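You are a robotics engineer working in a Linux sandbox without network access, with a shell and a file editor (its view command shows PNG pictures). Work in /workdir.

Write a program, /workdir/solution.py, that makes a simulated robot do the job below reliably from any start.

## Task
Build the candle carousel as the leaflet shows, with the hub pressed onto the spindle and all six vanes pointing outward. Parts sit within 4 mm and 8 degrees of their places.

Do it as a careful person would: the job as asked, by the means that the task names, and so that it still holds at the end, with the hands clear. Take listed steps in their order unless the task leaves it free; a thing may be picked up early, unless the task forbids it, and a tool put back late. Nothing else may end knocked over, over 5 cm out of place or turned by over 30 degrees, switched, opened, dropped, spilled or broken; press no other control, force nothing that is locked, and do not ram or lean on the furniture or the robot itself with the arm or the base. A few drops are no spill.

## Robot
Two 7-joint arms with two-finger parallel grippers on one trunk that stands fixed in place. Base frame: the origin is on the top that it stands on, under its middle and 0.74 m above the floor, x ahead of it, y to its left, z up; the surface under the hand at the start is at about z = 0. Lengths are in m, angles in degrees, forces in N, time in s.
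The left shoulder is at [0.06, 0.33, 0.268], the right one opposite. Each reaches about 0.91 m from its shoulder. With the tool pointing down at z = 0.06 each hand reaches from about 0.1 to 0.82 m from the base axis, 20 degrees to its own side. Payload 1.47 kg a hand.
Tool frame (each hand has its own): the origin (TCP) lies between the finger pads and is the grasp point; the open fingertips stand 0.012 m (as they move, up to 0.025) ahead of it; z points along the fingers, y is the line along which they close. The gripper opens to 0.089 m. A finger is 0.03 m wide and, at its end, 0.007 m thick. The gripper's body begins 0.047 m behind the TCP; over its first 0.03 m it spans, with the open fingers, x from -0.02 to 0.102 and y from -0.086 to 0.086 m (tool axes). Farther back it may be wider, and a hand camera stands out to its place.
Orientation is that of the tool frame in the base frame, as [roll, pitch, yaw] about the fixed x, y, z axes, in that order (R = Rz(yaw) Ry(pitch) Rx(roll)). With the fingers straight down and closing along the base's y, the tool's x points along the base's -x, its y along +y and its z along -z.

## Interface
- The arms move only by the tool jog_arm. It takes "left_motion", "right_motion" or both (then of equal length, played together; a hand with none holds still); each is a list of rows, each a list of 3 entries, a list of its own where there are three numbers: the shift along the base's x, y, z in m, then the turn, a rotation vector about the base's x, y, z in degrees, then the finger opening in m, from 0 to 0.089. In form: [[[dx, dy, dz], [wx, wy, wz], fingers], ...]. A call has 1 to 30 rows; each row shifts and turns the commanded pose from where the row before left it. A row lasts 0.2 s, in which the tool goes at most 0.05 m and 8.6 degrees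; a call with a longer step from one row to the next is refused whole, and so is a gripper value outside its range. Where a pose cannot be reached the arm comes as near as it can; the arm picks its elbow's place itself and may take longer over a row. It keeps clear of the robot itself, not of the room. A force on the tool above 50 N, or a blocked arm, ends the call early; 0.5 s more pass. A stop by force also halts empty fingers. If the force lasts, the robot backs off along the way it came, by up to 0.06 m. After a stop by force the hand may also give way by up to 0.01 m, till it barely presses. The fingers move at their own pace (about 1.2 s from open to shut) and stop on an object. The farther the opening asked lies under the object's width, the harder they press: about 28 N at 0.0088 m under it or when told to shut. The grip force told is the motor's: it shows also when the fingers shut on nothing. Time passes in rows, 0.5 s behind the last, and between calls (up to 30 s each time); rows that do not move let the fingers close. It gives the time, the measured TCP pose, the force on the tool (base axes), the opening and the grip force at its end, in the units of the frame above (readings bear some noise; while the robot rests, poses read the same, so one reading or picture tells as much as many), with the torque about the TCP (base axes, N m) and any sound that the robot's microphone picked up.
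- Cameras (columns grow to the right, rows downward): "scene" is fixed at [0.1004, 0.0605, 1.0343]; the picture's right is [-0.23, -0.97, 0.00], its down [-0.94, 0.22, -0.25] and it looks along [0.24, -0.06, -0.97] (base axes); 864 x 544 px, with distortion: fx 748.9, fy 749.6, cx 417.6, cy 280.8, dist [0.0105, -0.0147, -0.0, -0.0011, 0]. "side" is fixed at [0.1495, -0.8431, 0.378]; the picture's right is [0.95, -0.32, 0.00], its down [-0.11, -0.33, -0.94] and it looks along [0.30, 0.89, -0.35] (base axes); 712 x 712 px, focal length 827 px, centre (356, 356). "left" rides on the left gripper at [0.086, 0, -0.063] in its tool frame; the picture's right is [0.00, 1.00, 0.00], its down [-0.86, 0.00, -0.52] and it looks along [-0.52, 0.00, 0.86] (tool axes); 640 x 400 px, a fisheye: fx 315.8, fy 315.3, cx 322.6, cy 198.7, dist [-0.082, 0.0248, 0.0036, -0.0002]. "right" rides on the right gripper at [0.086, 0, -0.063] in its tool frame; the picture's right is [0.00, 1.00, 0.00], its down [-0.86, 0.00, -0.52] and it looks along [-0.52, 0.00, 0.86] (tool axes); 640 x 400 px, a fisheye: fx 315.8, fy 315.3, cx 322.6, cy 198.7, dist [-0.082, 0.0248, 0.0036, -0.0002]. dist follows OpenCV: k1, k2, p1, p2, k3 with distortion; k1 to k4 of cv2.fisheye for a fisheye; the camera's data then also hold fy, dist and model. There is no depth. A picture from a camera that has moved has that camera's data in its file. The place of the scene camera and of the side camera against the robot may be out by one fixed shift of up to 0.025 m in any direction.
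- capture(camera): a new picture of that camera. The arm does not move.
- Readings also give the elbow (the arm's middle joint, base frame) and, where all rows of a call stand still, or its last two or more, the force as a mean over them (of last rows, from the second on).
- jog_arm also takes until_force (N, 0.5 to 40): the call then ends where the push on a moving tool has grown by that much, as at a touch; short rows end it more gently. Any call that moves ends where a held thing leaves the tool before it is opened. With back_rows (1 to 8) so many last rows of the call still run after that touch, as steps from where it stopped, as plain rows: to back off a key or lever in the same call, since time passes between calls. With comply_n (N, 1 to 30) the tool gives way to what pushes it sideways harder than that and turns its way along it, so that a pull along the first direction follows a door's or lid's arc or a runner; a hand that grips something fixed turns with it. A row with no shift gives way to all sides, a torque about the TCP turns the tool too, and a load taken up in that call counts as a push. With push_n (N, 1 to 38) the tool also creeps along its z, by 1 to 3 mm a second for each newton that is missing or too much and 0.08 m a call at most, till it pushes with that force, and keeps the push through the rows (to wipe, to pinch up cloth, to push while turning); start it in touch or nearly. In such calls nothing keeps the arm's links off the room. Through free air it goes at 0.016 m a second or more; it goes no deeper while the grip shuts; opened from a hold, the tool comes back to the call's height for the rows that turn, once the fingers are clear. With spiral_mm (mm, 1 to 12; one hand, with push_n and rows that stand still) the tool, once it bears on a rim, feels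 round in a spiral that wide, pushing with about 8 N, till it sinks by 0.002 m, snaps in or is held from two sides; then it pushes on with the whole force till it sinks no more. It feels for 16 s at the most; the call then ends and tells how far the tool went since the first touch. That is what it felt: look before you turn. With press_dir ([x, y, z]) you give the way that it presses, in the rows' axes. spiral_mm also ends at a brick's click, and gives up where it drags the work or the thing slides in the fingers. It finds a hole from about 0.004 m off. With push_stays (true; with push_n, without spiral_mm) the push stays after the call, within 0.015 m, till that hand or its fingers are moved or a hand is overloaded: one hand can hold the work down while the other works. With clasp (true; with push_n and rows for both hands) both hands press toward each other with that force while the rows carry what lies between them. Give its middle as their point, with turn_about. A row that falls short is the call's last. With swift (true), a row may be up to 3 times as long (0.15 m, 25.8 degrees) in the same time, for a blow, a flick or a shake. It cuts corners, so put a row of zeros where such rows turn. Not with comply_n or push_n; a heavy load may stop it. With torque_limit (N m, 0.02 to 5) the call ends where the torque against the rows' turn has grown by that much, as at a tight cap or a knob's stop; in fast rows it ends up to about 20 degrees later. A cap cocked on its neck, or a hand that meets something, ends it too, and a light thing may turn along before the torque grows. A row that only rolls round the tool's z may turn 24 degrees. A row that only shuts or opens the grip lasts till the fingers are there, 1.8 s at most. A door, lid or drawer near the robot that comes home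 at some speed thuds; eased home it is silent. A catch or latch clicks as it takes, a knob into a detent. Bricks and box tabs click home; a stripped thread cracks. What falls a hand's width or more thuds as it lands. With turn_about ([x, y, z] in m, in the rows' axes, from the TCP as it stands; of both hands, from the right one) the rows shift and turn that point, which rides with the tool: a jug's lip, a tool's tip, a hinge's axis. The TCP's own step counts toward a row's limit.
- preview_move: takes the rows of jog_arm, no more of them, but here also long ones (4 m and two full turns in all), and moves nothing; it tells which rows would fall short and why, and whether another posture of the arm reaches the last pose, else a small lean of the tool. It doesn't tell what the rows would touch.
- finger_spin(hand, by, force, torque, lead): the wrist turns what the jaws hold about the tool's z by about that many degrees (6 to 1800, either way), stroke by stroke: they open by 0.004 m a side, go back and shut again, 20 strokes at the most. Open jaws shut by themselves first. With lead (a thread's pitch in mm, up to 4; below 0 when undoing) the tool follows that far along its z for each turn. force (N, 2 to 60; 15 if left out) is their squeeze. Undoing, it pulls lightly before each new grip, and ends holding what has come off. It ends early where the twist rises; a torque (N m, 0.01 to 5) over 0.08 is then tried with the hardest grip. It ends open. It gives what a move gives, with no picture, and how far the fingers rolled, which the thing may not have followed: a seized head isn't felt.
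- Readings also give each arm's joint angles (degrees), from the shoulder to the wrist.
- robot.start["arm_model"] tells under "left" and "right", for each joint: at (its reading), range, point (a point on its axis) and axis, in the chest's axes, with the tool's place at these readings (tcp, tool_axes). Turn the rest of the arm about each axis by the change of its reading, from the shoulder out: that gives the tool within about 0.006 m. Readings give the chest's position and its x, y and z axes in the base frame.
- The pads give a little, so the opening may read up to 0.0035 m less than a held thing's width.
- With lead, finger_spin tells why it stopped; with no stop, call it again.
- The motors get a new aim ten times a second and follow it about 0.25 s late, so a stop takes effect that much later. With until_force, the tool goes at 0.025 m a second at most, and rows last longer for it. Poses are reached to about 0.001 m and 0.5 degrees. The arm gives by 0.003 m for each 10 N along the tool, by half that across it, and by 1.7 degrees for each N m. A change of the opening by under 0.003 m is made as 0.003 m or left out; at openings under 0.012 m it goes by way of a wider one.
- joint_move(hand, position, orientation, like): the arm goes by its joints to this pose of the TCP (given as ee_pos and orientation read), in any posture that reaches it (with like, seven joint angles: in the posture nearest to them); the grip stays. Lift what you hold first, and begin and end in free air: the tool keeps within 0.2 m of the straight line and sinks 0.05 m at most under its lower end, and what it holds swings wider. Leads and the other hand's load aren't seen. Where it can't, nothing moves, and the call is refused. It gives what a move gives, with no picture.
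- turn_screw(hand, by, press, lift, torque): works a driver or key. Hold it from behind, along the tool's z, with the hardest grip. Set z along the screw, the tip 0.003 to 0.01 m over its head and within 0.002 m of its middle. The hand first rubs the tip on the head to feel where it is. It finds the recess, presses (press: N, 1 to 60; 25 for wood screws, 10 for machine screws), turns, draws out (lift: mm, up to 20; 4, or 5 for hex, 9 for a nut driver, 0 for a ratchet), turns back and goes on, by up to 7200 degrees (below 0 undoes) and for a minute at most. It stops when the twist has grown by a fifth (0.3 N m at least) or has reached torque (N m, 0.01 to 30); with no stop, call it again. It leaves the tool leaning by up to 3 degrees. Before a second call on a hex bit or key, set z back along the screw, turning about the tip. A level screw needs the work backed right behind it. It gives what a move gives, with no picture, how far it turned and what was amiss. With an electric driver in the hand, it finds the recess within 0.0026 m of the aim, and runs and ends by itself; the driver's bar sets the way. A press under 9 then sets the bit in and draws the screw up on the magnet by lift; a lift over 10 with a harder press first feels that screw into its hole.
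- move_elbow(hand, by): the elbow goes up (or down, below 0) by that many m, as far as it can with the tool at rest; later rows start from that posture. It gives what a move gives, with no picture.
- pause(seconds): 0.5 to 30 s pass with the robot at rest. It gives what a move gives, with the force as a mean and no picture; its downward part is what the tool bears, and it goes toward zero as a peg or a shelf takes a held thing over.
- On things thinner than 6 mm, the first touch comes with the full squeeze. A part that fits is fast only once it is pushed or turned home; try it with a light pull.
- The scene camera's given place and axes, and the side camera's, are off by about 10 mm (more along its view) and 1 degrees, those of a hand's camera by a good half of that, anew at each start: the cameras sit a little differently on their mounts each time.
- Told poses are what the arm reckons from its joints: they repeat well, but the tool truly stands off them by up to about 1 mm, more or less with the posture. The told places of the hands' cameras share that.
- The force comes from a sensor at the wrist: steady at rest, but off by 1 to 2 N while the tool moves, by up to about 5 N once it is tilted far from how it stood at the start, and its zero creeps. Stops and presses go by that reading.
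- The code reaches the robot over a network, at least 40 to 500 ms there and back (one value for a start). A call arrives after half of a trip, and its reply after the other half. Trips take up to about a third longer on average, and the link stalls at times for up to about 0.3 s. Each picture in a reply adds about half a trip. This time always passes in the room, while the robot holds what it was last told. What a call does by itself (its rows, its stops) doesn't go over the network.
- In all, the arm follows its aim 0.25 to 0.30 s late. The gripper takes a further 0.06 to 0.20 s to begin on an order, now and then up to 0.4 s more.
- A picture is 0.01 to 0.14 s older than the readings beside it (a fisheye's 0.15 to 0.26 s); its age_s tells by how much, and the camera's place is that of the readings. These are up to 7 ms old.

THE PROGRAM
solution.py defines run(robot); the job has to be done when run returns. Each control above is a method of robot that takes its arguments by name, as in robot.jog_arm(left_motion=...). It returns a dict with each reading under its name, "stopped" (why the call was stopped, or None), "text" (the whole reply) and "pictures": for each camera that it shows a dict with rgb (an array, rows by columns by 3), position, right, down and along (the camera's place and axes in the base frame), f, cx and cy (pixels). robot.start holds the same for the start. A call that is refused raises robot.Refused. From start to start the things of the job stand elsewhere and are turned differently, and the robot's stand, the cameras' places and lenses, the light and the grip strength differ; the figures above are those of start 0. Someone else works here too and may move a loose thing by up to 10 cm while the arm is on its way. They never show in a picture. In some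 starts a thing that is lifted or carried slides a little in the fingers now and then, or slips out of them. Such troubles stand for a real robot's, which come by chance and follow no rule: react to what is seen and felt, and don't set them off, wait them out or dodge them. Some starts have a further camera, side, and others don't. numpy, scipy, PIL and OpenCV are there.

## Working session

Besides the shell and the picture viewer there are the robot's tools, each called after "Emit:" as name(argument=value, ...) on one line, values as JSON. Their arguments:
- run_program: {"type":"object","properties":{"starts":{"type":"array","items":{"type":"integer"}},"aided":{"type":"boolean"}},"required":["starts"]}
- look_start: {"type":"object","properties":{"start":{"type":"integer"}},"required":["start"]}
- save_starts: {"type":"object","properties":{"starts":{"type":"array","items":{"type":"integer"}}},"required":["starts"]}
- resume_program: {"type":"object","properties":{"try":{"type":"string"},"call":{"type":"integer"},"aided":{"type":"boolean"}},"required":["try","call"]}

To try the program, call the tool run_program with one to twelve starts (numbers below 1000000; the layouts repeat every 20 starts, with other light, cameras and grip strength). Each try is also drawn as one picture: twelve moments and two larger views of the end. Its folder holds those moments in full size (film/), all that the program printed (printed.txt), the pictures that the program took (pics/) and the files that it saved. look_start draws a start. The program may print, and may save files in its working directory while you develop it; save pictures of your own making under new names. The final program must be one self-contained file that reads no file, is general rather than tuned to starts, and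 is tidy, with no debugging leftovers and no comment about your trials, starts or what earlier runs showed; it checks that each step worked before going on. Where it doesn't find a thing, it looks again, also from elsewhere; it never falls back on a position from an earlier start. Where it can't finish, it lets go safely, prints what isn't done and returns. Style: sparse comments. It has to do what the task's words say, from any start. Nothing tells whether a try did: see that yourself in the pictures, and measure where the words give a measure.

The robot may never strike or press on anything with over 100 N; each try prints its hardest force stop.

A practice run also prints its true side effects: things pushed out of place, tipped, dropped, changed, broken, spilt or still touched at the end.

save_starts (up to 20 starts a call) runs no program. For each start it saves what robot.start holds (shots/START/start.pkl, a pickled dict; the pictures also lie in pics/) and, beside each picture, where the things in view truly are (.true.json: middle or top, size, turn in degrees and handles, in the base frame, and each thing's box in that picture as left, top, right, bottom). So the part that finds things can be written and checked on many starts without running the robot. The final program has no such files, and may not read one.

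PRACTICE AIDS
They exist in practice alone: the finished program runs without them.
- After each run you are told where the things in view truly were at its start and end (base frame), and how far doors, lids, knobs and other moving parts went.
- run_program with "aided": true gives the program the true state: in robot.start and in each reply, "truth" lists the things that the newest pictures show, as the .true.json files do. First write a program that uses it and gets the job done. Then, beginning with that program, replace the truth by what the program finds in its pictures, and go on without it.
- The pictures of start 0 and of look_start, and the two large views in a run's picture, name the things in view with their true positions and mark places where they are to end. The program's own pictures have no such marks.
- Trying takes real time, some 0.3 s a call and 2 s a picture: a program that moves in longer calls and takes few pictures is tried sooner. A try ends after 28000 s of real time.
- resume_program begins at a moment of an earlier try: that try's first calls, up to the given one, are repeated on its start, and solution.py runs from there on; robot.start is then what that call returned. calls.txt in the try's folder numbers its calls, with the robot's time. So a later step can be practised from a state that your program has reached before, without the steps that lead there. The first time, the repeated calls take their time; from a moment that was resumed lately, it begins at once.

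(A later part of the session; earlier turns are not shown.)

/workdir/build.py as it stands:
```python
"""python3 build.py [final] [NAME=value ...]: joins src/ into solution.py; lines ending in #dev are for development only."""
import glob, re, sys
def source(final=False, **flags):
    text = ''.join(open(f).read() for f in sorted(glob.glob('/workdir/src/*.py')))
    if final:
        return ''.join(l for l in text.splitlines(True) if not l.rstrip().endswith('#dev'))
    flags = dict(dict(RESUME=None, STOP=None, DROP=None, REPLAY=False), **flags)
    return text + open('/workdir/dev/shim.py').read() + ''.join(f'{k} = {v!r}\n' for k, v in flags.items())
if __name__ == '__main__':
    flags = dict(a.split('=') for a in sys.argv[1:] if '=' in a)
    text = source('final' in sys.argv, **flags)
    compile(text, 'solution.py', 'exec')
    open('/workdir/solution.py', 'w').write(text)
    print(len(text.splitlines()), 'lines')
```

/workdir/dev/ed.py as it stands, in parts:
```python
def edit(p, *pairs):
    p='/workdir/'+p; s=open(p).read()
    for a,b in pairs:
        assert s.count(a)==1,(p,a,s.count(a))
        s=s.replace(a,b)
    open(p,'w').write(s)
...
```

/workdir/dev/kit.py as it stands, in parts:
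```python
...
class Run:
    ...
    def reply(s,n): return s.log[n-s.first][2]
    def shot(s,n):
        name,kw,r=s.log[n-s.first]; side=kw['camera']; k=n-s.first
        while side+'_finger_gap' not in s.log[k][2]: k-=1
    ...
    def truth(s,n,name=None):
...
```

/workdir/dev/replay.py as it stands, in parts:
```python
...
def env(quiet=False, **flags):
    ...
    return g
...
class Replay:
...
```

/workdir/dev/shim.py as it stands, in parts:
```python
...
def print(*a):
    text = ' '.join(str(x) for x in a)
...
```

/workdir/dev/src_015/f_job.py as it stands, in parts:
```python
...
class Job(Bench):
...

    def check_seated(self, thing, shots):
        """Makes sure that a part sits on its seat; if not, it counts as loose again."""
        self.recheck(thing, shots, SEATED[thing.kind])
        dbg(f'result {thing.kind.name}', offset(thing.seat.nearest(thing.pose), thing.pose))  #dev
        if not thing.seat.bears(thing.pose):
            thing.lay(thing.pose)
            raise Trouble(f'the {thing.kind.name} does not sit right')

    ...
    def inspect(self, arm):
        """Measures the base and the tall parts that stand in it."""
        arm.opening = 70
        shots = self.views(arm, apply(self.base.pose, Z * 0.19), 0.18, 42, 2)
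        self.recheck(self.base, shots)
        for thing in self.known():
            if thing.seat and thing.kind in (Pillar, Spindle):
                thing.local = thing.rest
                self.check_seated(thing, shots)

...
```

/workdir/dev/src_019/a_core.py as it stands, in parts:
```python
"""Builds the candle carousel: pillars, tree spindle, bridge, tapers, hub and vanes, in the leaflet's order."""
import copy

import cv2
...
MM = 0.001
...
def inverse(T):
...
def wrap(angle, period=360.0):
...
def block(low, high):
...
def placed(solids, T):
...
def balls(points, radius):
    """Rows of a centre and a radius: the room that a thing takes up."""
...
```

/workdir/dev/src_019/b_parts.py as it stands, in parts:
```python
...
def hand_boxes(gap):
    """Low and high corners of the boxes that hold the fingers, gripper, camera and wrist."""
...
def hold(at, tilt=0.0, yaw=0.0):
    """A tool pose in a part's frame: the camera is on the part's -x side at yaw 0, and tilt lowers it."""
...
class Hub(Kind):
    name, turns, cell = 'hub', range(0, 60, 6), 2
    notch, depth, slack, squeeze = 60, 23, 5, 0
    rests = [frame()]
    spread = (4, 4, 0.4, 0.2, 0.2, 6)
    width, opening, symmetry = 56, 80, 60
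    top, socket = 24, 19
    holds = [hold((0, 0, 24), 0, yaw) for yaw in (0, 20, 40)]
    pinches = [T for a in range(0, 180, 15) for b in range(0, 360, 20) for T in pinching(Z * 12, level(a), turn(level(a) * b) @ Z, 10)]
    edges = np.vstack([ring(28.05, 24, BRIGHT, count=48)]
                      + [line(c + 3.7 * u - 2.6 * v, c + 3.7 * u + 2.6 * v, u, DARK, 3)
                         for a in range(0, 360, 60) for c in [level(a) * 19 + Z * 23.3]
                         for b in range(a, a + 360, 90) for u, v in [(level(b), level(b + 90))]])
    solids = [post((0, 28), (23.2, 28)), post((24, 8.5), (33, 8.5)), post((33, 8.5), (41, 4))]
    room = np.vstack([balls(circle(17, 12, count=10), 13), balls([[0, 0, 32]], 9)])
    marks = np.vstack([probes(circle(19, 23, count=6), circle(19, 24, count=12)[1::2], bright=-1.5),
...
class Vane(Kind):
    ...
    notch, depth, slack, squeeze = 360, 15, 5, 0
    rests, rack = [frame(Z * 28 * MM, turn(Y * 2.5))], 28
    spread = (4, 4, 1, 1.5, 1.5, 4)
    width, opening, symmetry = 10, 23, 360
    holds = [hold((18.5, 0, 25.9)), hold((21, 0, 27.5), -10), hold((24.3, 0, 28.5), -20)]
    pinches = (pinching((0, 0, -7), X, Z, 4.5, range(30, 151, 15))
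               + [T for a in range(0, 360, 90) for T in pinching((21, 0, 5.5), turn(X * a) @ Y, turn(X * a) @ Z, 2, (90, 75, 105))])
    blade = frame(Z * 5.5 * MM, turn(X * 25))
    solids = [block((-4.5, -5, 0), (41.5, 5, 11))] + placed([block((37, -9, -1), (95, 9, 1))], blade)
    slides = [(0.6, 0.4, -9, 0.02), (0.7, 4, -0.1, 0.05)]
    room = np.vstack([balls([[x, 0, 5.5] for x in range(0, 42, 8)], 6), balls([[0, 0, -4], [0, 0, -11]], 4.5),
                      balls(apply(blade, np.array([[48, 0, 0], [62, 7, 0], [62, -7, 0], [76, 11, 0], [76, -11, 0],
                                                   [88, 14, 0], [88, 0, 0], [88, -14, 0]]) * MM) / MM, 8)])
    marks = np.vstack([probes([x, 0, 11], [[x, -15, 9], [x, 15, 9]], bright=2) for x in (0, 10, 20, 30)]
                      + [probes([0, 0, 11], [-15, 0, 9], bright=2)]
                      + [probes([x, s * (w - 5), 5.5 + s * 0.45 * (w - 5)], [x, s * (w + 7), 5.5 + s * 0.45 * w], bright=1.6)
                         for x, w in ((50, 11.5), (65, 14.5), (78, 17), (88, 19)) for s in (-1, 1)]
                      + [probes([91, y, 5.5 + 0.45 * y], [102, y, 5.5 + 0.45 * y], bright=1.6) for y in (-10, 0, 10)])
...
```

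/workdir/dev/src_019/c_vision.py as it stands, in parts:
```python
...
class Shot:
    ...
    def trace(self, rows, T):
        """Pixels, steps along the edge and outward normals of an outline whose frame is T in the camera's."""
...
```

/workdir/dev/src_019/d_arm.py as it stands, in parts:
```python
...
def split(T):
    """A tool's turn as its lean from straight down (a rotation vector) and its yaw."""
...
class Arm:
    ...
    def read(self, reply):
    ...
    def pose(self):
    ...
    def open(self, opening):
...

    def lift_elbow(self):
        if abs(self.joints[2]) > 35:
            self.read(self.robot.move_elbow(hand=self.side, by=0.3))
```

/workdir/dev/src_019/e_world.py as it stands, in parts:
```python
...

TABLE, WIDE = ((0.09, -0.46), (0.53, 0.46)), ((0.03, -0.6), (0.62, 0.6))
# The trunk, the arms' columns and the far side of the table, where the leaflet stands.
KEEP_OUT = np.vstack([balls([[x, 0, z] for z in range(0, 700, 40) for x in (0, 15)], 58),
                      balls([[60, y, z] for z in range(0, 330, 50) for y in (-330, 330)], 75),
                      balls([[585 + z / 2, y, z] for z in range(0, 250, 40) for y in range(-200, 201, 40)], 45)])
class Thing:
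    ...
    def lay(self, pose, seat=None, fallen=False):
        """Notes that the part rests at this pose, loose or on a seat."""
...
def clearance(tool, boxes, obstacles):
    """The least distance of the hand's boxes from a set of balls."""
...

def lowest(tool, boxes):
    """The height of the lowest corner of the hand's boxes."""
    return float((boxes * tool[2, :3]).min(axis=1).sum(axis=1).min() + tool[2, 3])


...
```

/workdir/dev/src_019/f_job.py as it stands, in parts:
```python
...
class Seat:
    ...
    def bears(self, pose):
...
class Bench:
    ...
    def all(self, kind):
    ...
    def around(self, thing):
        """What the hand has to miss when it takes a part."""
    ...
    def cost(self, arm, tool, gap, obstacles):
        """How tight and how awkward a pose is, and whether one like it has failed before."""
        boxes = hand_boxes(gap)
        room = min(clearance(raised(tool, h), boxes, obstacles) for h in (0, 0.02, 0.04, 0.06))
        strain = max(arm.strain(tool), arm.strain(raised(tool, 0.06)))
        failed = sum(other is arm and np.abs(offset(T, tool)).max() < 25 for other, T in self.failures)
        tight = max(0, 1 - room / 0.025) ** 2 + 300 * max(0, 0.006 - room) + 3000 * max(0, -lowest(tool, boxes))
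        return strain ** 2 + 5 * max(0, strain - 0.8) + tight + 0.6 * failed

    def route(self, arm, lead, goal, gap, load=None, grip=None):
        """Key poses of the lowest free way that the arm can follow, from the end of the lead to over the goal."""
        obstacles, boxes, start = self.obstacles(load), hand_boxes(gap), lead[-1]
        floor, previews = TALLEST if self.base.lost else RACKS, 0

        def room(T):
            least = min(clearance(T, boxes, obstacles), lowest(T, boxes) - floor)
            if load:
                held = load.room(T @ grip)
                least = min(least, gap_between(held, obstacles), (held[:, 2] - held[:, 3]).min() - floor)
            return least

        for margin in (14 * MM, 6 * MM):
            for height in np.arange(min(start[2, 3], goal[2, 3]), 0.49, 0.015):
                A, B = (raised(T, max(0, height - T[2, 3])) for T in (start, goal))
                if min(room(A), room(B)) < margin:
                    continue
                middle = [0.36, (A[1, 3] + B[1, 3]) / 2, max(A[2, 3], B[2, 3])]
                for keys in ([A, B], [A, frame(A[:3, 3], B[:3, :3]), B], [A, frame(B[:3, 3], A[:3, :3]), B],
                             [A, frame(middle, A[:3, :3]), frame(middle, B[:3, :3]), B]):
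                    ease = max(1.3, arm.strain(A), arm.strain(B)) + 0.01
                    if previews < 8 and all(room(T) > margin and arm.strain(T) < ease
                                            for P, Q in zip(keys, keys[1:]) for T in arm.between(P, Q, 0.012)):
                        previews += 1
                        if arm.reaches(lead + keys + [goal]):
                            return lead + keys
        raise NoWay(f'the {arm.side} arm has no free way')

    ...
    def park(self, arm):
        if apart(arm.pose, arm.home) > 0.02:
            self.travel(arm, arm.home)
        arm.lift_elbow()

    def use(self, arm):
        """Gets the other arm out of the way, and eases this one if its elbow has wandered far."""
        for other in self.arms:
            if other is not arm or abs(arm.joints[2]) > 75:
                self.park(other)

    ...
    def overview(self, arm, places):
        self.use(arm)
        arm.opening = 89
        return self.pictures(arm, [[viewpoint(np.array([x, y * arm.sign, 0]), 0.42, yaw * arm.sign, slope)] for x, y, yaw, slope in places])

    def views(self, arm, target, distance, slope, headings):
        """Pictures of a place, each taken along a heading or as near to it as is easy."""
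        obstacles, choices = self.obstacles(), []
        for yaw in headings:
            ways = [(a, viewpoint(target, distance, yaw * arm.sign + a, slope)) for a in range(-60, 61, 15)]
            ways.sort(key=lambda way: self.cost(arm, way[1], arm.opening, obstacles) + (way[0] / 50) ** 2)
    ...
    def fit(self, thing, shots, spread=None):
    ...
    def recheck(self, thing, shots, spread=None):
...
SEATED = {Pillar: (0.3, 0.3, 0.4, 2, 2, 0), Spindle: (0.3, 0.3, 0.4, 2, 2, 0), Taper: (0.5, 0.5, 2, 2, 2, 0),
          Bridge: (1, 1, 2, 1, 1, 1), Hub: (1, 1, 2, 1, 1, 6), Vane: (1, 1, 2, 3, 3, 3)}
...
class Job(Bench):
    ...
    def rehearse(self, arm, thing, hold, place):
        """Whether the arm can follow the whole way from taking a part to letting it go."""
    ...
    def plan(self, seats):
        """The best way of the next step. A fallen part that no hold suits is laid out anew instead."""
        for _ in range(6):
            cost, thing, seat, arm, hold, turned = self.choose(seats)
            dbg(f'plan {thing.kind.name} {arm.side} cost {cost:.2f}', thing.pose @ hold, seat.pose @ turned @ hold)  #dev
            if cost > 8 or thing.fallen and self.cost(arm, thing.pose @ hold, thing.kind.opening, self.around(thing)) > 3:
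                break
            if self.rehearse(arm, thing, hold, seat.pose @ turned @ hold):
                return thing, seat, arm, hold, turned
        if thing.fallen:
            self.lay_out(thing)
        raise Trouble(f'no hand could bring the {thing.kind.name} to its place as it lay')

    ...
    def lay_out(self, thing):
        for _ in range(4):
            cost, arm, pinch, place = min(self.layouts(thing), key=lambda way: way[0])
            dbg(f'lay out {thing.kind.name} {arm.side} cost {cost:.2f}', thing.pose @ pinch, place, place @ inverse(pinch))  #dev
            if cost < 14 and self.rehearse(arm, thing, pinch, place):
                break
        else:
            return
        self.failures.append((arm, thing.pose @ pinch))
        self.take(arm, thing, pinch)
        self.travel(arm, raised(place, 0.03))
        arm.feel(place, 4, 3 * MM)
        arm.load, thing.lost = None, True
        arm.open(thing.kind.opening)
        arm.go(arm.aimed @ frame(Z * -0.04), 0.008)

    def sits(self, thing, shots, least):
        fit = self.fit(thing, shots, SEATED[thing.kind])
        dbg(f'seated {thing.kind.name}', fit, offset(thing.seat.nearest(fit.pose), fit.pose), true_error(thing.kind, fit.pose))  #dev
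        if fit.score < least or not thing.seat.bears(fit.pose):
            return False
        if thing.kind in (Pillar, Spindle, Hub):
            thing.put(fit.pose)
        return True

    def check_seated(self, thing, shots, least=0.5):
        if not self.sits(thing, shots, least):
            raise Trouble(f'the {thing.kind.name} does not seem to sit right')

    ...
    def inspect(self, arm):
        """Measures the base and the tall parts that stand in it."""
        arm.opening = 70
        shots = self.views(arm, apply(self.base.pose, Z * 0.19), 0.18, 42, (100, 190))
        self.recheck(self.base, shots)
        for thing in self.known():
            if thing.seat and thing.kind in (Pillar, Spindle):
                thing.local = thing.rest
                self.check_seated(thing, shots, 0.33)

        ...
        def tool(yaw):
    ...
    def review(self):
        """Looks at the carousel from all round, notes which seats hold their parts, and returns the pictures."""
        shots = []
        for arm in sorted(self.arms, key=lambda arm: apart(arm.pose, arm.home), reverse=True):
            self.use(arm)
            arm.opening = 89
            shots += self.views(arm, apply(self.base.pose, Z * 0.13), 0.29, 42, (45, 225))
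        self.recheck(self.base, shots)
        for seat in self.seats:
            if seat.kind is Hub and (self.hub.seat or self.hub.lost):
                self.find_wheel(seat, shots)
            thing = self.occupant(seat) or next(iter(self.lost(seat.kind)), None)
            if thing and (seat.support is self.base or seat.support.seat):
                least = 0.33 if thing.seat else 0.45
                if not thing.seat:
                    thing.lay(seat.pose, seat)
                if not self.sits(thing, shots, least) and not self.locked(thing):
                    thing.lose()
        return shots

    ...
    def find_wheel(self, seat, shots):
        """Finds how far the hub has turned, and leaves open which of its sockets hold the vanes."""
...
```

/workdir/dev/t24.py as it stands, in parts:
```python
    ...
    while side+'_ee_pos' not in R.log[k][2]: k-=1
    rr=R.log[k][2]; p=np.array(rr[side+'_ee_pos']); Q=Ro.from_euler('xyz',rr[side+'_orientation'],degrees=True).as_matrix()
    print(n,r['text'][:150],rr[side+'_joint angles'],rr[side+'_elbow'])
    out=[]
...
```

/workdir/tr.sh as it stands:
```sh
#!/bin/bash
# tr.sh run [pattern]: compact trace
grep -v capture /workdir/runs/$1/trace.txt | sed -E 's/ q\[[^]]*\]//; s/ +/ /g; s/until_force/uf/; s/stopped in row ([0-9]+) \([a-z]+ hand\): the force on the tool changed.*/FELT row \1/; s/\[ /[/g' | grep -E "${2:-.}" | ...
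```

View /workdir/runs/020_start0/film.png

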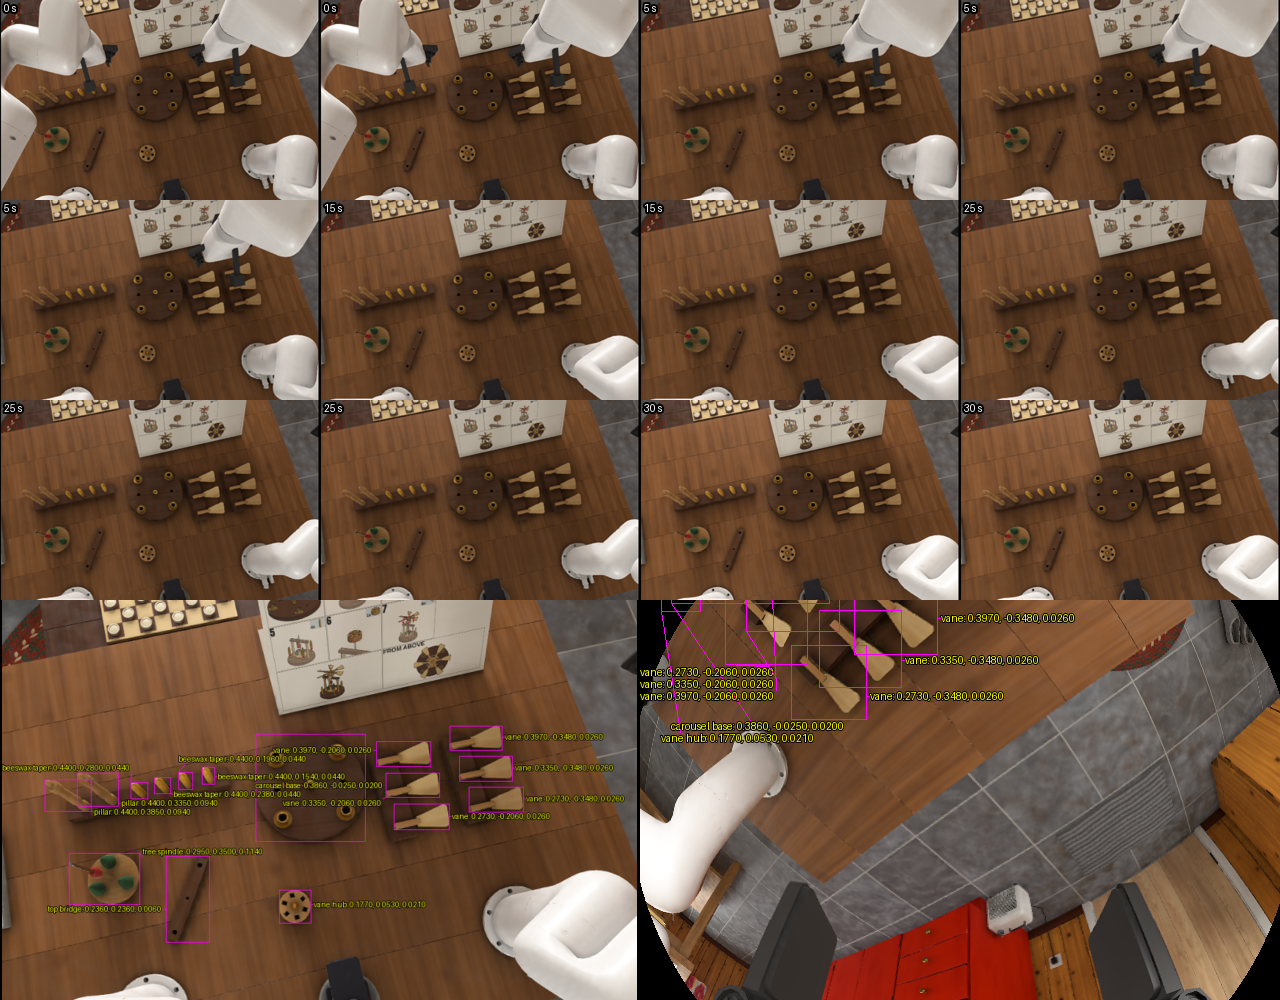

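```bash
cd /workdir/dev; cat replay.py | head -40; cat > t25.py <<'E'
"""Final review offline: python3 t25.py run state lastcall"""
from kit import *
g=env(True); run=sys.argv[1]; R=Run(g,run); last=int(sys.argv[2])
st=max((int(f.split('_')[-1][:-4]),f) for f in glob.glob(f'/workdir/runs/{run}/state_*.pkl') if int(f.split('_')[-1][:-4])<last)[1]
job=g['Job'](Replay(run)); g['restore'](job,st)
shots=[R.shot(n) for n,(name,kw,r) in enumerate(R.log) if name=='capture' and n<=last][-4:]
g['dbg']=lambda *a:None; job.recheck(job.base,shots); job.find_wheel(job.seats[8],shots)
for s,t in zip(job.seats[-6:],job.all(g['Vane'])): t.lay(s.pose,s)
for i,t in enumerate(job.all(g['Taper'])):
    f=job.fit(t,shots,g['SEATED'][t.kind]); f2=job.fit(t,shots,(.5,.5,.2,2,2,0)); print(i,f.x,f.count,f.faults,f2.x,f2.count,f2.faults); g['_S']['n']=i; g['overlay'](f,'t')
E
rm -f fits/*; python3 t25.py 019_start142 424; cd ..; python3 ov.py . 300 00
```

```text
"""Offline helpers: env() gives the program's globals, Replay feeds recorded replies."""
import sys, pickle, os, cv2, numpy as np
sys.path.insert(0,'/workdir')
from build import source
def env(quiet=False, **flags):
    g={'__name__':'sol'}; exec(compile(source(REPLAY=True, **flags),'solution_dev.py','exec'),g)
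    if quiet: g['print']=lambda *a: None; g['dbg']=lambda *a: None
    return g
def unpack(r):
    r=dict(r); r['pictures']={k:dict(v,rgb=cv2.imdecode(v['rgb'],1)) for k,v in r['pictures'].items()}; return r
class End(BaseException): pass
class Replay:
    class Refused(Exception): pass
    def __init__(s, run, first=0):
        s.log=pickle.load(open(f'/workdir/runs/{run}/log.pkl','rb')); s.n=first; s.start=unpack(s.log[first][2])
    def __getattr__(s,name):
        def call(**kw):
            s.n+=1
            if s.n>=len(s.log) or s.log[s.n][0]!=name: raise End(f'call {s.n}: {name} vs {s.log[s.n][0] if s.n<len(s.log) else None}')
            return unpack(s.log[s.n][2])
        return call
0 [ 0.73 -0.75 -0.26 -0.11 -0.05  0.  ] 91 26 [ 0.6  -0.66 -0.01  0.    0.11  0.  ] 87 30
1 [ 0.51  0.27  0.89 -0.6  -0.08  0.  ] 72 29 [ 0.59  0.31  0.02 -0.58 -0.23  0.  ] 70 31
2 [-0.03 -0.82  5.83 -0.3  -1.44  0.  ] 83 42 [-0.35 -0.54  0.    0.14 -0.63  0.  ] 77 49
3 [ 0.18 -0.3   1.92 -0.94 -0.63  0.  ] 88 17 [ 0.03  0.12  0.12 -0.28 -0.41  0.  ] 81 22
```

View /workdir/v/s.png

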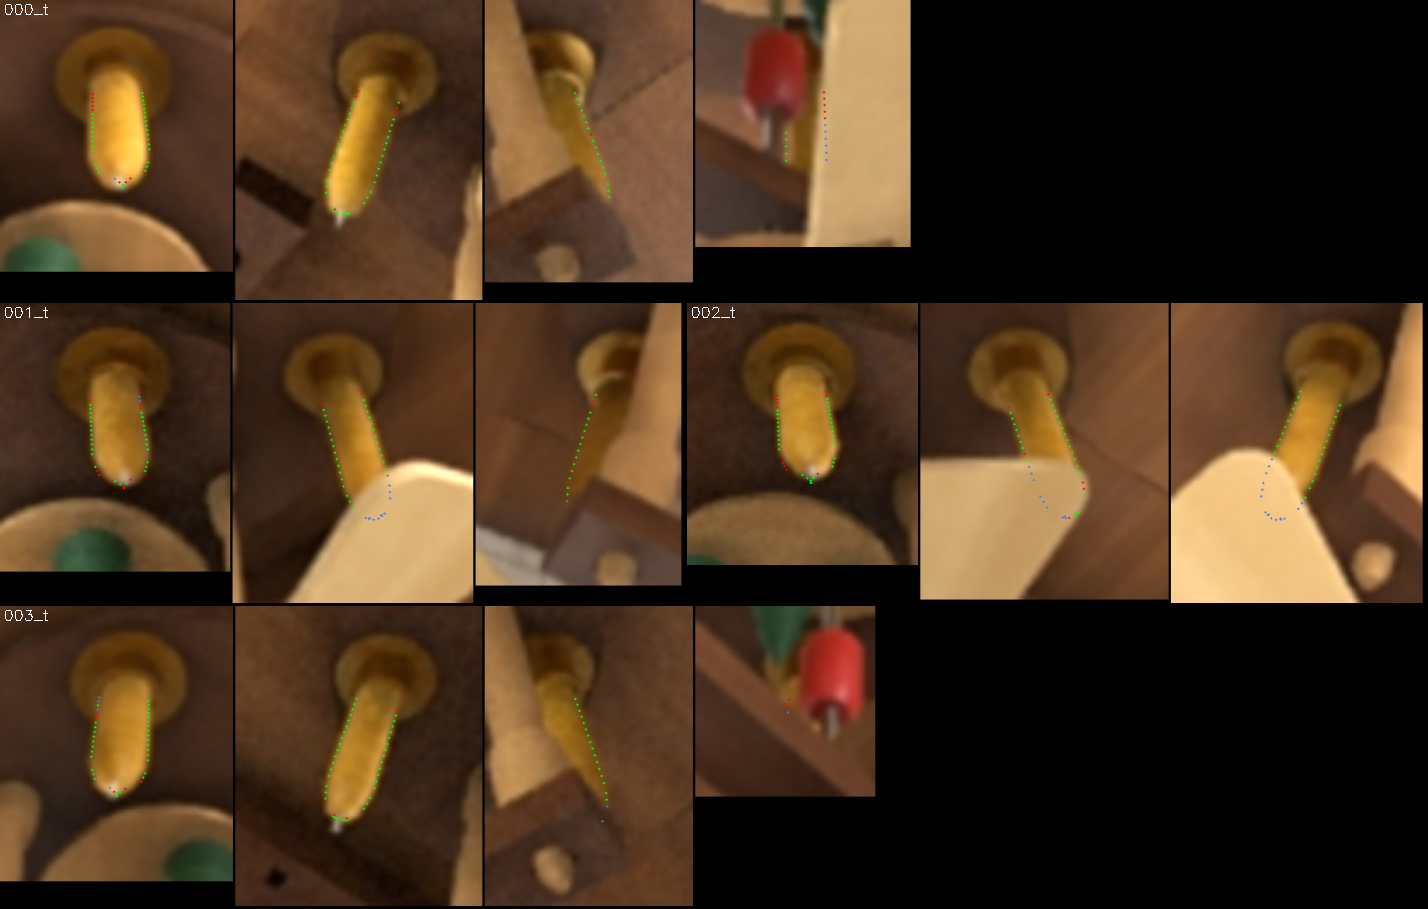

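```bash
cd /workdir/dev; python3 - <<'E'
from kit import *
g=env(True)
for run in ('019_start144','019_start139','019_start142','019_start143'):
    R=Run(g,run); out=[]; t=0
    for n,(name,kw,r) in enumerate(R.log):
        t=r.get('time',t)
        if name=='capture' and 330<n<445:
            h=R.truth(n,'vane hub')
            if h: out.append(f"{n}:{h[0]['yaw']:.0f}({h[0]['centre'][0]*1e3:.0f},{h[0]['centre'][1]*1e3:.0f})")
    print(run,' '.join(out[-16:]))
E
cd ..; W=200 ./tr.sh 019_start144 | grep -B24 'Setback' | head -17 | cut -c1-190;  python3 ov.py 019_start144 330 42*_seated_vane 43[0-9]_seated_vane
```

```text
019_start144 378:-106(380,-21) 381:-106(380,-21) 387:-106(380,-21) 393:-106(381,-22) 399:-106(381,-22) 402:-106(381,-22) 408:-106(381,-22) 414:-106(380,-21) 418:-106(380,-21) 421:-106(380,-21) 426:-106(380,-21) 429:-106(380,-21) 433:-106(380,-21) 436:-106(380,-21) 439:-106(380,-21) 442:-106(380,-21)
019_start139 362:-164(373,-17) 365:-164(373,-17) 370:-164(373,-17) 376:-165(372,-17) 382:-165(372,-17) 385:-165(372,-17) 391:-165(372,-17) 397:-165(373,-17) 403:-165(373,-17) 406:-165(373,-17) 412:-165(373,-17) 418:-164(374,-17) 424:-164(374,-17) 427:-164(374,-17) 432:-164(374,-17) 435:-164(374,-17)
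019_start142 374:-104(377,-10) 380:-104(377,-10) 386:-104(378,-10) 392:-104(378,-10) 395:-104(378,-10) 401:-104(378,-10) 407:-104(377,-10) 413:-104(377,-10) 416:-104(377,-10) 421:-104(377,-10) 424:-104(377,-10) 428:-104(377,-10) 431:-104(377,-10) 434:-104(377,-10) 437:-104(377,-10) 443:-104(377,-10)
019_start143 367:-100(319,-6) 370:-100(319,-6) 375:-100(319,-6) 381:-100(319,-8) 388:-100(319,-8) 391:-100(319,-8) 396:-100(319,-8) 402:-100(318,-7) 410:-100(318,-7) 413:-100(318,-7) 419:-100(318,-7) 425:-100(319,-6) 430:-100(319,-6) 433:-100(319,-6) 439:-100(319,-6) 442:-100(319,-6)
 seated vane: score 0.89 n 67 x [-0.52 1.21 2. -1.63 1.76 -0.12] [386.04 -2.68 225.44] yaw 75.1 lean [-2.35 2.32] [-0.52 1.21 2. -1.63 1.76 -0.12] TRUE[-0.1 -0.3 -1.5] yaw 74.0 tilt 3
CHECKPOINT 415
 #417 t675 jog r 10r p[445.4 -87.5 315.4] o[-179.7 20.3 -44.8] F[-0.1 0.1 0.8] gap 88.8/0 e0.56 
 #420 t681 jog r 25r p[315.7 43. 315.9] o[179.7 20.1 135.1] F[-0.3 -0.3 -0.3] gap 88.8/0 e0.56 
 #423 t685 jog r 15r p[391.5 -480. 360.5] o[-180. -0.1 50.1] F[-0.1 0.1 0. ] gap 88.8/0 e0.55 
 #425 t689 jog l 15r p[301.3 -66.8 315.4] o[179.7 20.3 -150.2] F[0. -0.2 0.4] gap 88.8/0 e0.56 
 #428 t696 jog l 26r p[444. 43.1 315.2] o[-179.9 19.8 45.1] F[0.9 -0.8 0.6] gap 88.8/0 e0.56 
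 base: score 0.51 n 346 x [-0.28 0.34 -0.02 0.04 0.05 -0.88] [379.82 -21.44 -0.02] yaw 81.0 lean [0.04 0.05] TRUE[-0.2 -0.4 -0. ] yaw -99.0 tilt 0
 seated pillar: score 0.59 n 118 x [0.36 0.15 -0.09 -0.45 0.72 0. ] [370.47 -82.44 6.86] yaw -53.9 lean [-0.41 0.78] [0.35 0.24 -0.09 -0.45 0.72 0. ] TRUE[0.7 0.2 -0.6] yaw -144.0 tilt 0
 seated pillar: score 0.56 n 115 x [0.14 0.23 0.32 0.18 -0.6 0. ] [389.69 40.09 7.34] yaw -54.1 lean [0.22 -0.54] [0.16 0.3 0.32 0.18 -0.6 0. ] TRUE[-1.2 -0.3 -0.2] yaw -144.0 tilt 0
 seated spindle: score 0.52 n 110 x [0.28 -0.31 1.45 -0.97 0.69 0. ] [379.61 -21.87 7.43] yaw -54.0 lean [-0.93 0.74] [-0.21 -0.43 1.45 -0.97 0.69 -0. ] TRUE[1. 0.9 1.4] yaw -143.0 tilt 0
 seated bridge: score 0.58 n 71 x [0.44 -0.84 -1.05 0.7 0.23 1.21] [380.41 -22.39 164.93] yaw -97.8 lean [0.74 0.29] [0.44 -0.84 -1.05 0.7 0.23 1.21] TRUE[-0.6 -1.5 -1.1] yaw -99.0 tilt 0
 seated taper: score 0.56 n 76 x [0.15 -0.48 -1.15 -0.28 -0.52 0. ] [331.8 44.42 20.92] yaw -53.9 lean [-0.24 -0.47] [0.15 -0.48 -1.15 -0.28 -0.52 0. ] TRUE[-0.5 -0.4 -1.1] yaw -144.0 tilt 0
 seated taper: score 0.53 n 62 x [-0.44 -0.06 1.35 -1.23 1.29 0. ] [313.05 -69.7 23.36] yaw -68.9 lean [-1.19 1.34] [-0.44 -0.06 1.35 -1.23 1.29 -0.01] TRUE[-0. 0.1 1.3] yaw -159.0 tilt 0
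 seated taper: score 0.78 n 101 x [0.64 0.32 -1.18 -0.34 -0.39 0. ] [428.67 -87.48 20.72] yaw 51.2 lean [-0.3 -0.34] [0.64 0.32 -1.18 -0.34 -0.39 0. ] TRUE[0.4 -0.3 -1.3] yaw -39.0 tilt 0
 seated taper: score 0.72 n 91 x [-0.64 0.64 -1.71 1.49 0.41 0. ] [445.55 27.38 20.24] yaw 50.8 lean [1.52 0.47] [-0.64 0.64 -1.71 1.49 0.41 0.01] TRUE[-1.1 -1.7 -1.8] yaw -38.0 tilt 0
 wheel 4 [0.49 0.77 0. ] [0.16 0.15 0.17 0.17 0.14 0.12 0.12 0.16 0.18 0.2 0.22 0.23 0.36 0.53 0.73 0.8 0.93 0.95 0.5 0.27 0.2 0.2 0.23 0.24 0.23 0.2 0.19 0.18 0.17 0.16]
```

```bash
cd /workdir; python3 ov.py 019_start144 360 429_base; cd dev; python3 - <<'E'
from kit import *
g=env(True); R=Run(g,'019_start144'); from scipy.spatial.transform import Rotation as Ro
for n in (418,421,426,429):
    s=R.shot(n); r=R.reply(n-1); side=R.log[n][1]['camera']; T=g['frame'](r[side+'_ee_pos'],Ro.from_euler('xyz',r[side+'_orientation'],degrees=True).as_matrix())
    print(n,g['offset'](T,s.tool),R.reply(n)['pictures'][side].get('age_s'),r[side+'_joint angles'])
E
```

```text
418 [-0.93  0.15  0.07 -0.13 -0.02  0.06] 0.202 [22.1, 0.4, 0.3, 102.8, 18.8, 85.0, 64.2]
421 [-1.15 -0.12  0.12 -0.03 -0.06 -0.01] 0.195 [44.1, -1.1, 21.0, 104.5, -18.7, 83.7, -66.8]
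426 [-0.13  0.19 -0.25 -0.01 -0.    0.03] 0.195 [47.0, -1.6, 21.3, 105.8, -19.8, 79.6, -77.7]
429 [ 0.03 -0.31  0.6  -0.15 -0.04  0.01] 0.193 [23.2, 3.8, 4.4, 99.0, 18.7, 83.7, 69.7]
```

View /workdir/v/s.png

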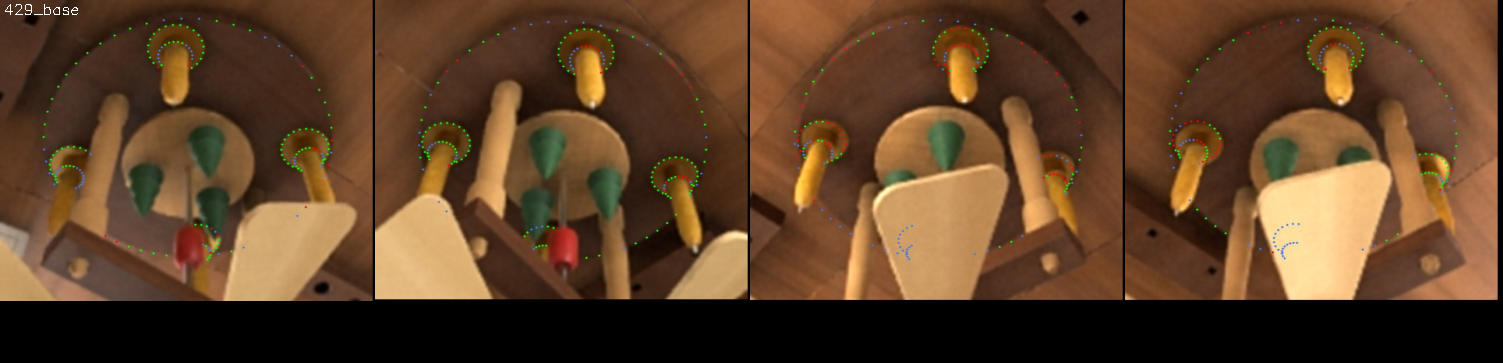

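```bash
cd /workdir; W=210 ./tr.sh 019_start144 'calibration|fingers:'; W=60 ./tr.sh 019_start144 'seated vane| base:' | tail -9 | cut -c1-40 | tr '\n' ' '; echo; for s in 139 140 142 143 145; do W=130 ./tr.sh 019_start$s 'calibration'; done; W=170 ./tr.sh 019_start144 'held vane|slid vane|inserted vane' | sed -E 's/ x \[[^]]*\]//' | head -12
```

```text
 fingers: score 0.92 n 55 x [-1.73 -2.88 -3.11 -0.07 0.09 -0.42 0. 0. 0. ] [-0.1 -0.09 -0.19 0. 0.03 -0.09]
 calibration: score 0.90 n 1269 x [-3.23 -3.41 -3.01 -0.38 0.67 -0.7 0.38 0.68 0.37 0.07 -0.04 0.54 -0.05 0. -0.05] 0.791456937789917
 fingers: score 0.98 n 59 x [-0.07 3.56 -9.54 -0.04 0.1 0.27 0. 0. 0. ] [-0.27 0.06 0.21 -0.01 -0.02 -0.05]
 calibration: score 0.85 n 1204 x [-2.33 2.44 -9.6 -0.35 0.81 -0.36 0.28 -0.33 -0.46 -0.06 -0.04 0.83 0.5 -0.07 0.08] 0.8250465989112854
 seated vane: score 0.62 n 179 x [-1.4 0  seated vane: score 0.63 n 171 x [1.72 -  base: score 0.55 n 363 x [0.02 0.01 0.0  seated vane: score 0.64 n 190 x [-0.72   seated vane: score 0.64 n 186 x [0. -0.  seated vane: score 0.62 n 177 x [-0.1 0  seated vane: score 0.60 n 174 x [0.63 2  seated vane: score 0.52 n 150 x [0.5 2.  seated vane: score 0.63 n 171 x [2.05 - 
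 calibration: score 0.90 n 1269 x [5.05 2.03 -14.23 0.08 0.05 -0.28 -0.55 0.1 0.23 0.01 0.04 -0.02 -0.18 0.06 -0.11] 0.74580860137
 calibration: score 0.88 n 1246 x [-0.05 1.96 -7.91 -0.4 1.23 -0.1 0.49 1.02 0.07 0.02 -0.03 0.72 0.45 0.01 -0.13] 0.7307313084602
 calibration: score 0.90 n 1246 x [-4.7 1.47 3.94 -0.42 -0. 0.23 0.25 -0.25 0.5 0.02 -0.03 -0.02 0.24 -0.03 -0.23] 0.7624599933624
 calibration: score 0.89 n 1258 x [-3.83 1.82 5.69 0.26 0.94 0.09 -0.03 0.4 -0.6 0.04 0.02 0.5 -0.41 -0.12 0.35] 0.772456645965576
 calibration: score 0.90 n 1259 x [2.15 -0.47 4.01 0.08 0.17 -0.5 -0.5 0.28 -0.32 0.02 0.03 0.2 0.13 0.03 0.05] 0.7716943621635437
 calibration: score 0.87 n 1220 x [-6.65 2.7 6.03 -0.17 0.62 0.41 -0.17 0.33 0.05 0.01 -0.01 0.35 0.14 -0.06 -0.15] 0.785245597362
 calibration: score 0.88 n 1242 x [4.11 -3.51 -5.09 -0.52 -0.2 0.29 1.04 0.54 -0.56 -0.03 -0.08 -0.23 0.13 0.01 0.5 ] 0.7792829871
 calibration: score 0.88 n 1241 x [0.78 -3.44 -4.72 -0.23 -0.34 -0.1 0.68 -1.53 -0.64 -0.08 -0.05 0.05 -0.3 -0.13 0.07] 0.77164155
 calibration: score 0.85 n 1194 x [-0.37 -0. 7.7 -0.11 0.54 0.22 1.03 0.54 0.05 0.03 -0. 0.2 -0.42 0.02 0.3 ] 0.8318300843238831
 calibration: score 0.87 n 1227 x [2.74 2.86 -6.25 -0.33 -0.16 -0.58 0.43 0.11 0.15 0. -0.03 0.01 -0.03 0.05 -0.1 ] 0.837754368782
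 held vane: score 0.83 n 39 TRUE[0. 0. -1.7] yaw -166.0 tilt 1
 inserted vane 0 0 [0.15 1.44 0.28 0.48 -0.67 0.08] [-1.2 -0.2 8.6] TRUE[-0.3 -0.4 -1.5] yaw -166.0 tilt 1
 held vane: score 0.65 n 31 TRUE[-0.2 -0.8 -1.8] yaw 15.0 tilt 2
 inserted vane 0 0 [0.83 0.57 1.5 0.09 -0.1 0.11] [-0.3 -0.3 1.3] TRUE[-0.3 -1.6 -1.7] yaw 14.0 tilt 1
 held vane: score 0.90 n 43 TRUE[0.2 1.1 -0. ] yaw -106.0 tilt 1
 inserted vane 0 0 [1.02 0.95 2.09 0.23 -0.4 -0.22] [0. -0.2 0.7] TRUE[0.2 1.7 -0.3] yaw -106.0 tilt 0
 inserted vane 0 0 [2.02 1.55 2.09 0.25 -0.3 -0.22] [-0.6 -1.2 11.5] TRUE[0.2 1.3 -0.3] yaw -106.0 tilt 0
 held vane: score 0.79 n 38 TRUE[-0.1 -0.2 -3.3] yaw 135.0 tilt 2
 inserted vane 0 0 [-0.03 1.05 -0.26 0.24 -0.31 0.14] [-0.9 0.4 9.7] TRUE[-1.2 0.5 -3.1] yaw 135.0 tilt 2
 held vane: score 0.88 n 42 TRUE[-0. -1.1 -3.2] yaw -45.0 tilt 1
 inserted vane 0 0 [1.25 0.8 -0.65 0.25 -0.02 0.04] [0.7 -0.8 8.5] TRUE[-0.3 -1. -2.9] yaw -45.0 tilt 1
 held vane: score 0.62 n 30 TRUE[0.3 -1.4 -0.6] yaw 75.0 tilt 1
```

```bash
cd /workdir; python3 - <<'E'
import re,glob,numpy as np
from collections import defaultdict
S=defaultdict(list)
for f in sorted(glob.glob('runs/01[5679]_start*/trace.txt')):
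    for m in re.finditer(r'seated (\w+): score ([\d.]+) n (\d+) .*TRUE\[([^\]]*)\]',open(f).read()):
        e=np.abs(np.array(m[4].split(),float)).max(); multi=int(m[3])/float(m[2])>{'vane':110,'taper':65}.get(m[1],0) if float(m[2]) else True
        S[m[1],'many' if multi else 'one','there' if e<8 else 'absent'].append(float(m[2]))
for k,v in sorted(S.items()): print(k,len(v),np.round(np.percentile(v,[0,1,5,50,95,100]),2))
E
```

```text
('bridge', 'many', 'there') 98 [0.47 0.47 0.5  0.68 0.9  0.96]
('hub', 'many', 'there') 102 [0.11 0.12 0.15 0.8  0.89 0.91]
('pillar', 'many', 'there') 291 [0.5  0.53 0.6  0.77 0.87 0.93]
('spindle', 'many', 'there') 146 [0.48 0.51 0.57 0.74 0.89 0.98]
('taper', 'many', 'absent') 12 [0.13 0.13 0.15 0.2  0.22 0.24]
('taper', 'many', 'there') 358 [0.5  0.54 0.59 0.76 0.85 0.89]
('taper', 'one', 'there') 98 [0.74 0.76 0.79 0.84 0.9  0.95]
('vane', 'many', 'absent') 45 [0.11 0.11 0.12 0.16 0.23 0.25]
('vane', 'many', 'there') 283 [0.4  0.5  0.55 0.75 0.89 0.92]
('vane', 'one', 'absent') 1 [0.33 0.33 0.33 0.33 0.33 0.33]
('vane', 'one', 'there') 126 [0.39 0.44 0.63 0.88 0.97 1.  ]
```

```bash
cd /workdir/dev; cat > /tmp/e1.py <<'E'
from ed import *
edit('src/e_world.py',
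 ("TABLE, WIDE = ((0.09, -0.46), (0.53, 0.46))", "TABLE, WIDE = ((0.04, -0.46), (0.53, 0.46))"),
 ("""# The trunk, the arms' columns and the far side of the table, where the leaflet stands.
KEEP_OUT = np.vstack([balls([[x, 0, z] for z in range(0, 700, 40) for x in (0, 15)], 58),
""", """# The trunk with its foot, the arms' columns and the far side of the table, where the leaflet stands.
KEEP_OUT = np.vstack([balls([[0, 0, z] for z in range(0, 700, 30)], 32),
                      balls([[x, y, z] for x, y in ((0, -15), (0, 15), (35, 0)) for z in (15, 55, 95)], 42),
"""),
 ('''def lowest(tool, boxes):''', '''def headroom(tool, boxes, obstacles):
    """The least clearance of the hand as it comes straight down from above everything to 6 cm over a pose."""
    lowered = np.vstack([obstacles - [0, 0, h, 0] for h in np.arange(0.06, 0.27, 0.025)])
    return clearance(tool, boxes, lowered[lowered[:, 2] > tool[2, 3] - 0.05])


def lowest(tool, boxes):'''))
edit('src/b_parts.py',
 ("holds = [hold((0, 0, 24), 0, yaw) for yaw in (0, 20, 40)]", "holds = [hold((0, 0, 24), tilt, yaw) for tilt in (0, 15) for yaw in (0, 20, 40)]"),
 ("""    solids = [block((-4.5, -5, 0), (41.5, 5, 11))] + placed([block((37, -9, -1), (95, 9, 1))], blade)
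""", """    flare = np.array([[-0.225, s * 0.975, 0, -1 * MM] for s in (-1, 1)])
    solids = [block((-4.5, -5, 0), (41.5, 5, 11))] + placed([np.vstack([block((37, -21, -1), (95, 21, 1)), flare])], blade)
"""))
edit('src/d_arm.py',
 ('''    def lift_elbow(self):
        if abs(self.joints[2]) > 35:
            self.read(self.robot.move_elbow(hand=self.side, by=0.3))
''', '''    def ease(self):
        """Lifts the elbow, and turns the shoulder back if it has flipped over toward its stop."""
        if abs(self.joints[2]) > 35:
            self.read(self.robot.move_elbow(hand=self.side, by=0.3))
        if abs(self.joints[2]) > 90:
            first, second, third, *others = self.joints
            angles = Rotation.from_matrix(self.aim[:3, :3]).as_euler('xyz', degrees=True)
            with contextlib.suppress(self.robot.Refused):
                self.read(self.robot.joint_move(hand=self.side, position=self.aim[:3, 3].tolist(), orientation=angles.tolist(),
                                                like=[wrap(first + 180), -second, wrap(third + 180), *others]))
                self.aim = self.reading
'''))
edit('src/a_core.py', ("import copy\n", "import contextlib\nimport copy\n"))
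edit('src/f_job.py',
 ("arm.lift_elbow()", "arm.ease()"),
 ("eases this one if its elbow has wandered far", "eases this one if its posture has wandered far"),
 ("""        tight = max(0, 1 - room / 0.025) ** 2 + 300 * max(0, 0.006 - room) + 3000 * max(0, -lowest(tool, boxes))
        return strain ** 2 + 5 * max(0, strain - 0.8) + tight + 0.6 * failed
""", """        tight = max(0, 1 - room / 0.025) ** 2 + 300 * max(0, 0.006 - min(room, headroom(tool, boxes, obstacles)))
        return strain ** 2 + 5 * max(0, strain - 0.8) + tight + 3000 * max(0, -lowest(tool, boxes)) + 0.6 * failed
"""),
 ("""        for margin in (14 * MM, 6 * MM):
""", """        for margin in (14 * MM, 6 * MM) if headroom(goal, boxes, obstacles) > 0 else ():
"""),
 ("""        self.use(arm)
        try:
            lead = self.route(arm, [arm.aimed], pick, thing.kind.opening) + [pick]
            self.route(arm, lead, place, thing.kind.width, thing, inverse(hold))
            return True
        except NoWay:
            self.failures += [(arm, pick), (arm, place)]
            return False
""", """        if clearance(pick, hand_boxes(thing.kind.opening), self.around(thing)) > -1.5 * MM:
            self.use(arm)
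            with contextlib.suppress(NoWay):
                lead = self.route(arm, [arm.aimed], pick, thing.kind.opening) + [pick]
                self.route(arm, lead, place, thing.kind.width, thing, inverse(hold))
                return True
        self.failures += [(arm, pick), (arm, place)]
        return False
"""),
 ("A fallen part that no hold suits is laid out anew instead.", "A part on the table that no hold suits is laid out anew instead."),
 ("if cost > 8 or thing.fallen and self.cost(", "if thing.fallen and self.cost("),
 ("""        if thing.fallen:
            self.lay_out(thing)""", """        if thing.fallen or not thing.kind.rack:
            self.lay_out(thing)"""),
 ("if cost < 14 and self.rehearse(", "if self.rehearse("),
 ("""        fit = self.fit(thing, shots, SEATED[thing.kind])
""", """        fit = self.fit(thing, shots, SEATED[thing.kind])
        if not thing.seat.bears(fit.pose):
            # A hidden tip leaves the height open, so the seated pose stands unless it fits clearly worse.
            firm = self.fit(thing, shots, [spread / 8 for spread in SEATED[thing.kind]])
            fit = firm if firm.count > 0.88 * fit.count else fit
"""),
 ("    def sits(self, thing, shots, least):", "    def sits(self, thing, shots):"),
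 ("if fit.score < least or not thing.seat.bears(fit.pose):", "if fit.score < (0.33 if len(shots) > 1 else 0.5) or not thing.seat.bears(fit.pose):"),
 ("""    def check_seated(self, thing, shots, least=0.5):
        if not self.sits(thing, shots, least):""", """    def check_seated(self, thing, shots):
        if not self.sits(thing, shots):"""),
 ("self.check_seated(thing, shots, 0.33)", "self.check_seated(thing, shots)"),
 ("""                least = 0.33 if thing.seat else 0.45
""", ""),
 ("self.sits(thing, shots, least) and not", "self.sits(thing, shots) and not"))
E
python3 /tmp/e1.py 2>&1 || PYTHONPATH=. python3 /tmp/e1.py; time python3 plan.py 0 1 3 6 13 17 18; python3 t25.py 019_start142 424
```

```text
Traceback (most recent call last):
  File "/tmp/e1.py", line 1, in <module>
    from ed import *
ModuleNotFoundError: No module named 'ed'
0 pL0:17/101 pL0:58/87 sL0:84/36 bR0:71/6 tR10:11/12 tL10:11/12 tL10:11/12 tL10:88/12 hL0:36/-4 vR22:6/22 vR12:12/19!0.8 vR2:9/4 vR2:30/4 vR2:30/4 vR22:76/4!1.0
1 pL0:17/101 pL0:75/52 sL0:84/31 bR0:26/6 tL10:11/12 tL10:11/12 tL10:11/12 tL10:36/12 hR0:30/-4 vR22:9/22 vL12:16/19!0.9 vR12:18/19 vR2:30/4 vR2:78/4 vR22:76/4!1.0
3 pL0:17/101 pL0:75/52 sL0:77/36 bR0:28/6 tL10:11/12 tL10:11/12 tL10:11/12 tL10:66/12 hL0:15/-4 vR22:23/22 vL12:21/19!0.9 vR12:29/19 vR2:30/4 vR2:78/4 vR22:76/4!1.0
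6 pL0:17/101 pL0:58/87 sL0:84/36 bR0:61/6 tL10:11/12 tL10:11/12 tL10:11/12 tL10:96/12 hL0:23/-4 vR22:14/22 vL22:17/22!0.9 vR12:18/19 vR2:30/4 vR2:78/4 vR22:76/4!1.0
13 pL0:17/101 pL0:75/52 sL0:78/38 bR0:47/6 tL10:11/12 tL10:11/12 tL10:11/12 tL10:44/12 hL0:32/-4 vR22:8/22 vR12:16/19!0.8 vR2:30/4 vR2:78/4 vL22:33/4!0.9 vR22:76/4!1.0
17 pL0:17/101 pL0:56/28 sL0:78/38 bR0:48/6 tR10:11/12 tL10:11/12 tL10:11/12 tL10:88/12 hL0:16/-4 vR22:27/22 vR12:26/19!0.8 vR2:11/4 vR2:30/4 vR2:78/4 vR22:76/4!1.0
18 pL0:17/101 pL0:62/55 sL0:78/36 bR0:18/6 tL10:11/12 tL10:11/12 tL10:11/12 tL10:84/12 hR0:33/-4 vR22:13/22 vL12:14/19!0.9 vR12:28/19 vR2:30/4 vR2:78/4 vR22:76/4!1.0
0 [ 0.59 -0.52 -0.08  0.06  0.06  0.  ] 83 18 [ 0.49 -0.5  -0.02  0.1   0.22  0.  ] 81 20
1 [ 0.47  0.27  1.01 -0.58 -0.02  0.  ] 69 18 [ 0.53  0.34  0.02 -0.53 -0.15  0.  ] 68 19
2 [-0.34 -0.53  1.31  0.17 -0.64  0.  ] 79 38 [-0.37 -0.58  0.    0.11 -0.63  0.  ] 77 41
3 [ 0.16 -0.3   1.92 -0.94 -0.62  0.  ] 88 17 [ 0.01  0.14  0.12 -0.27 -0.4   0.  ] 81 23
real	1m24.796s
user	1m24.468s
sys	0m0.460s
```

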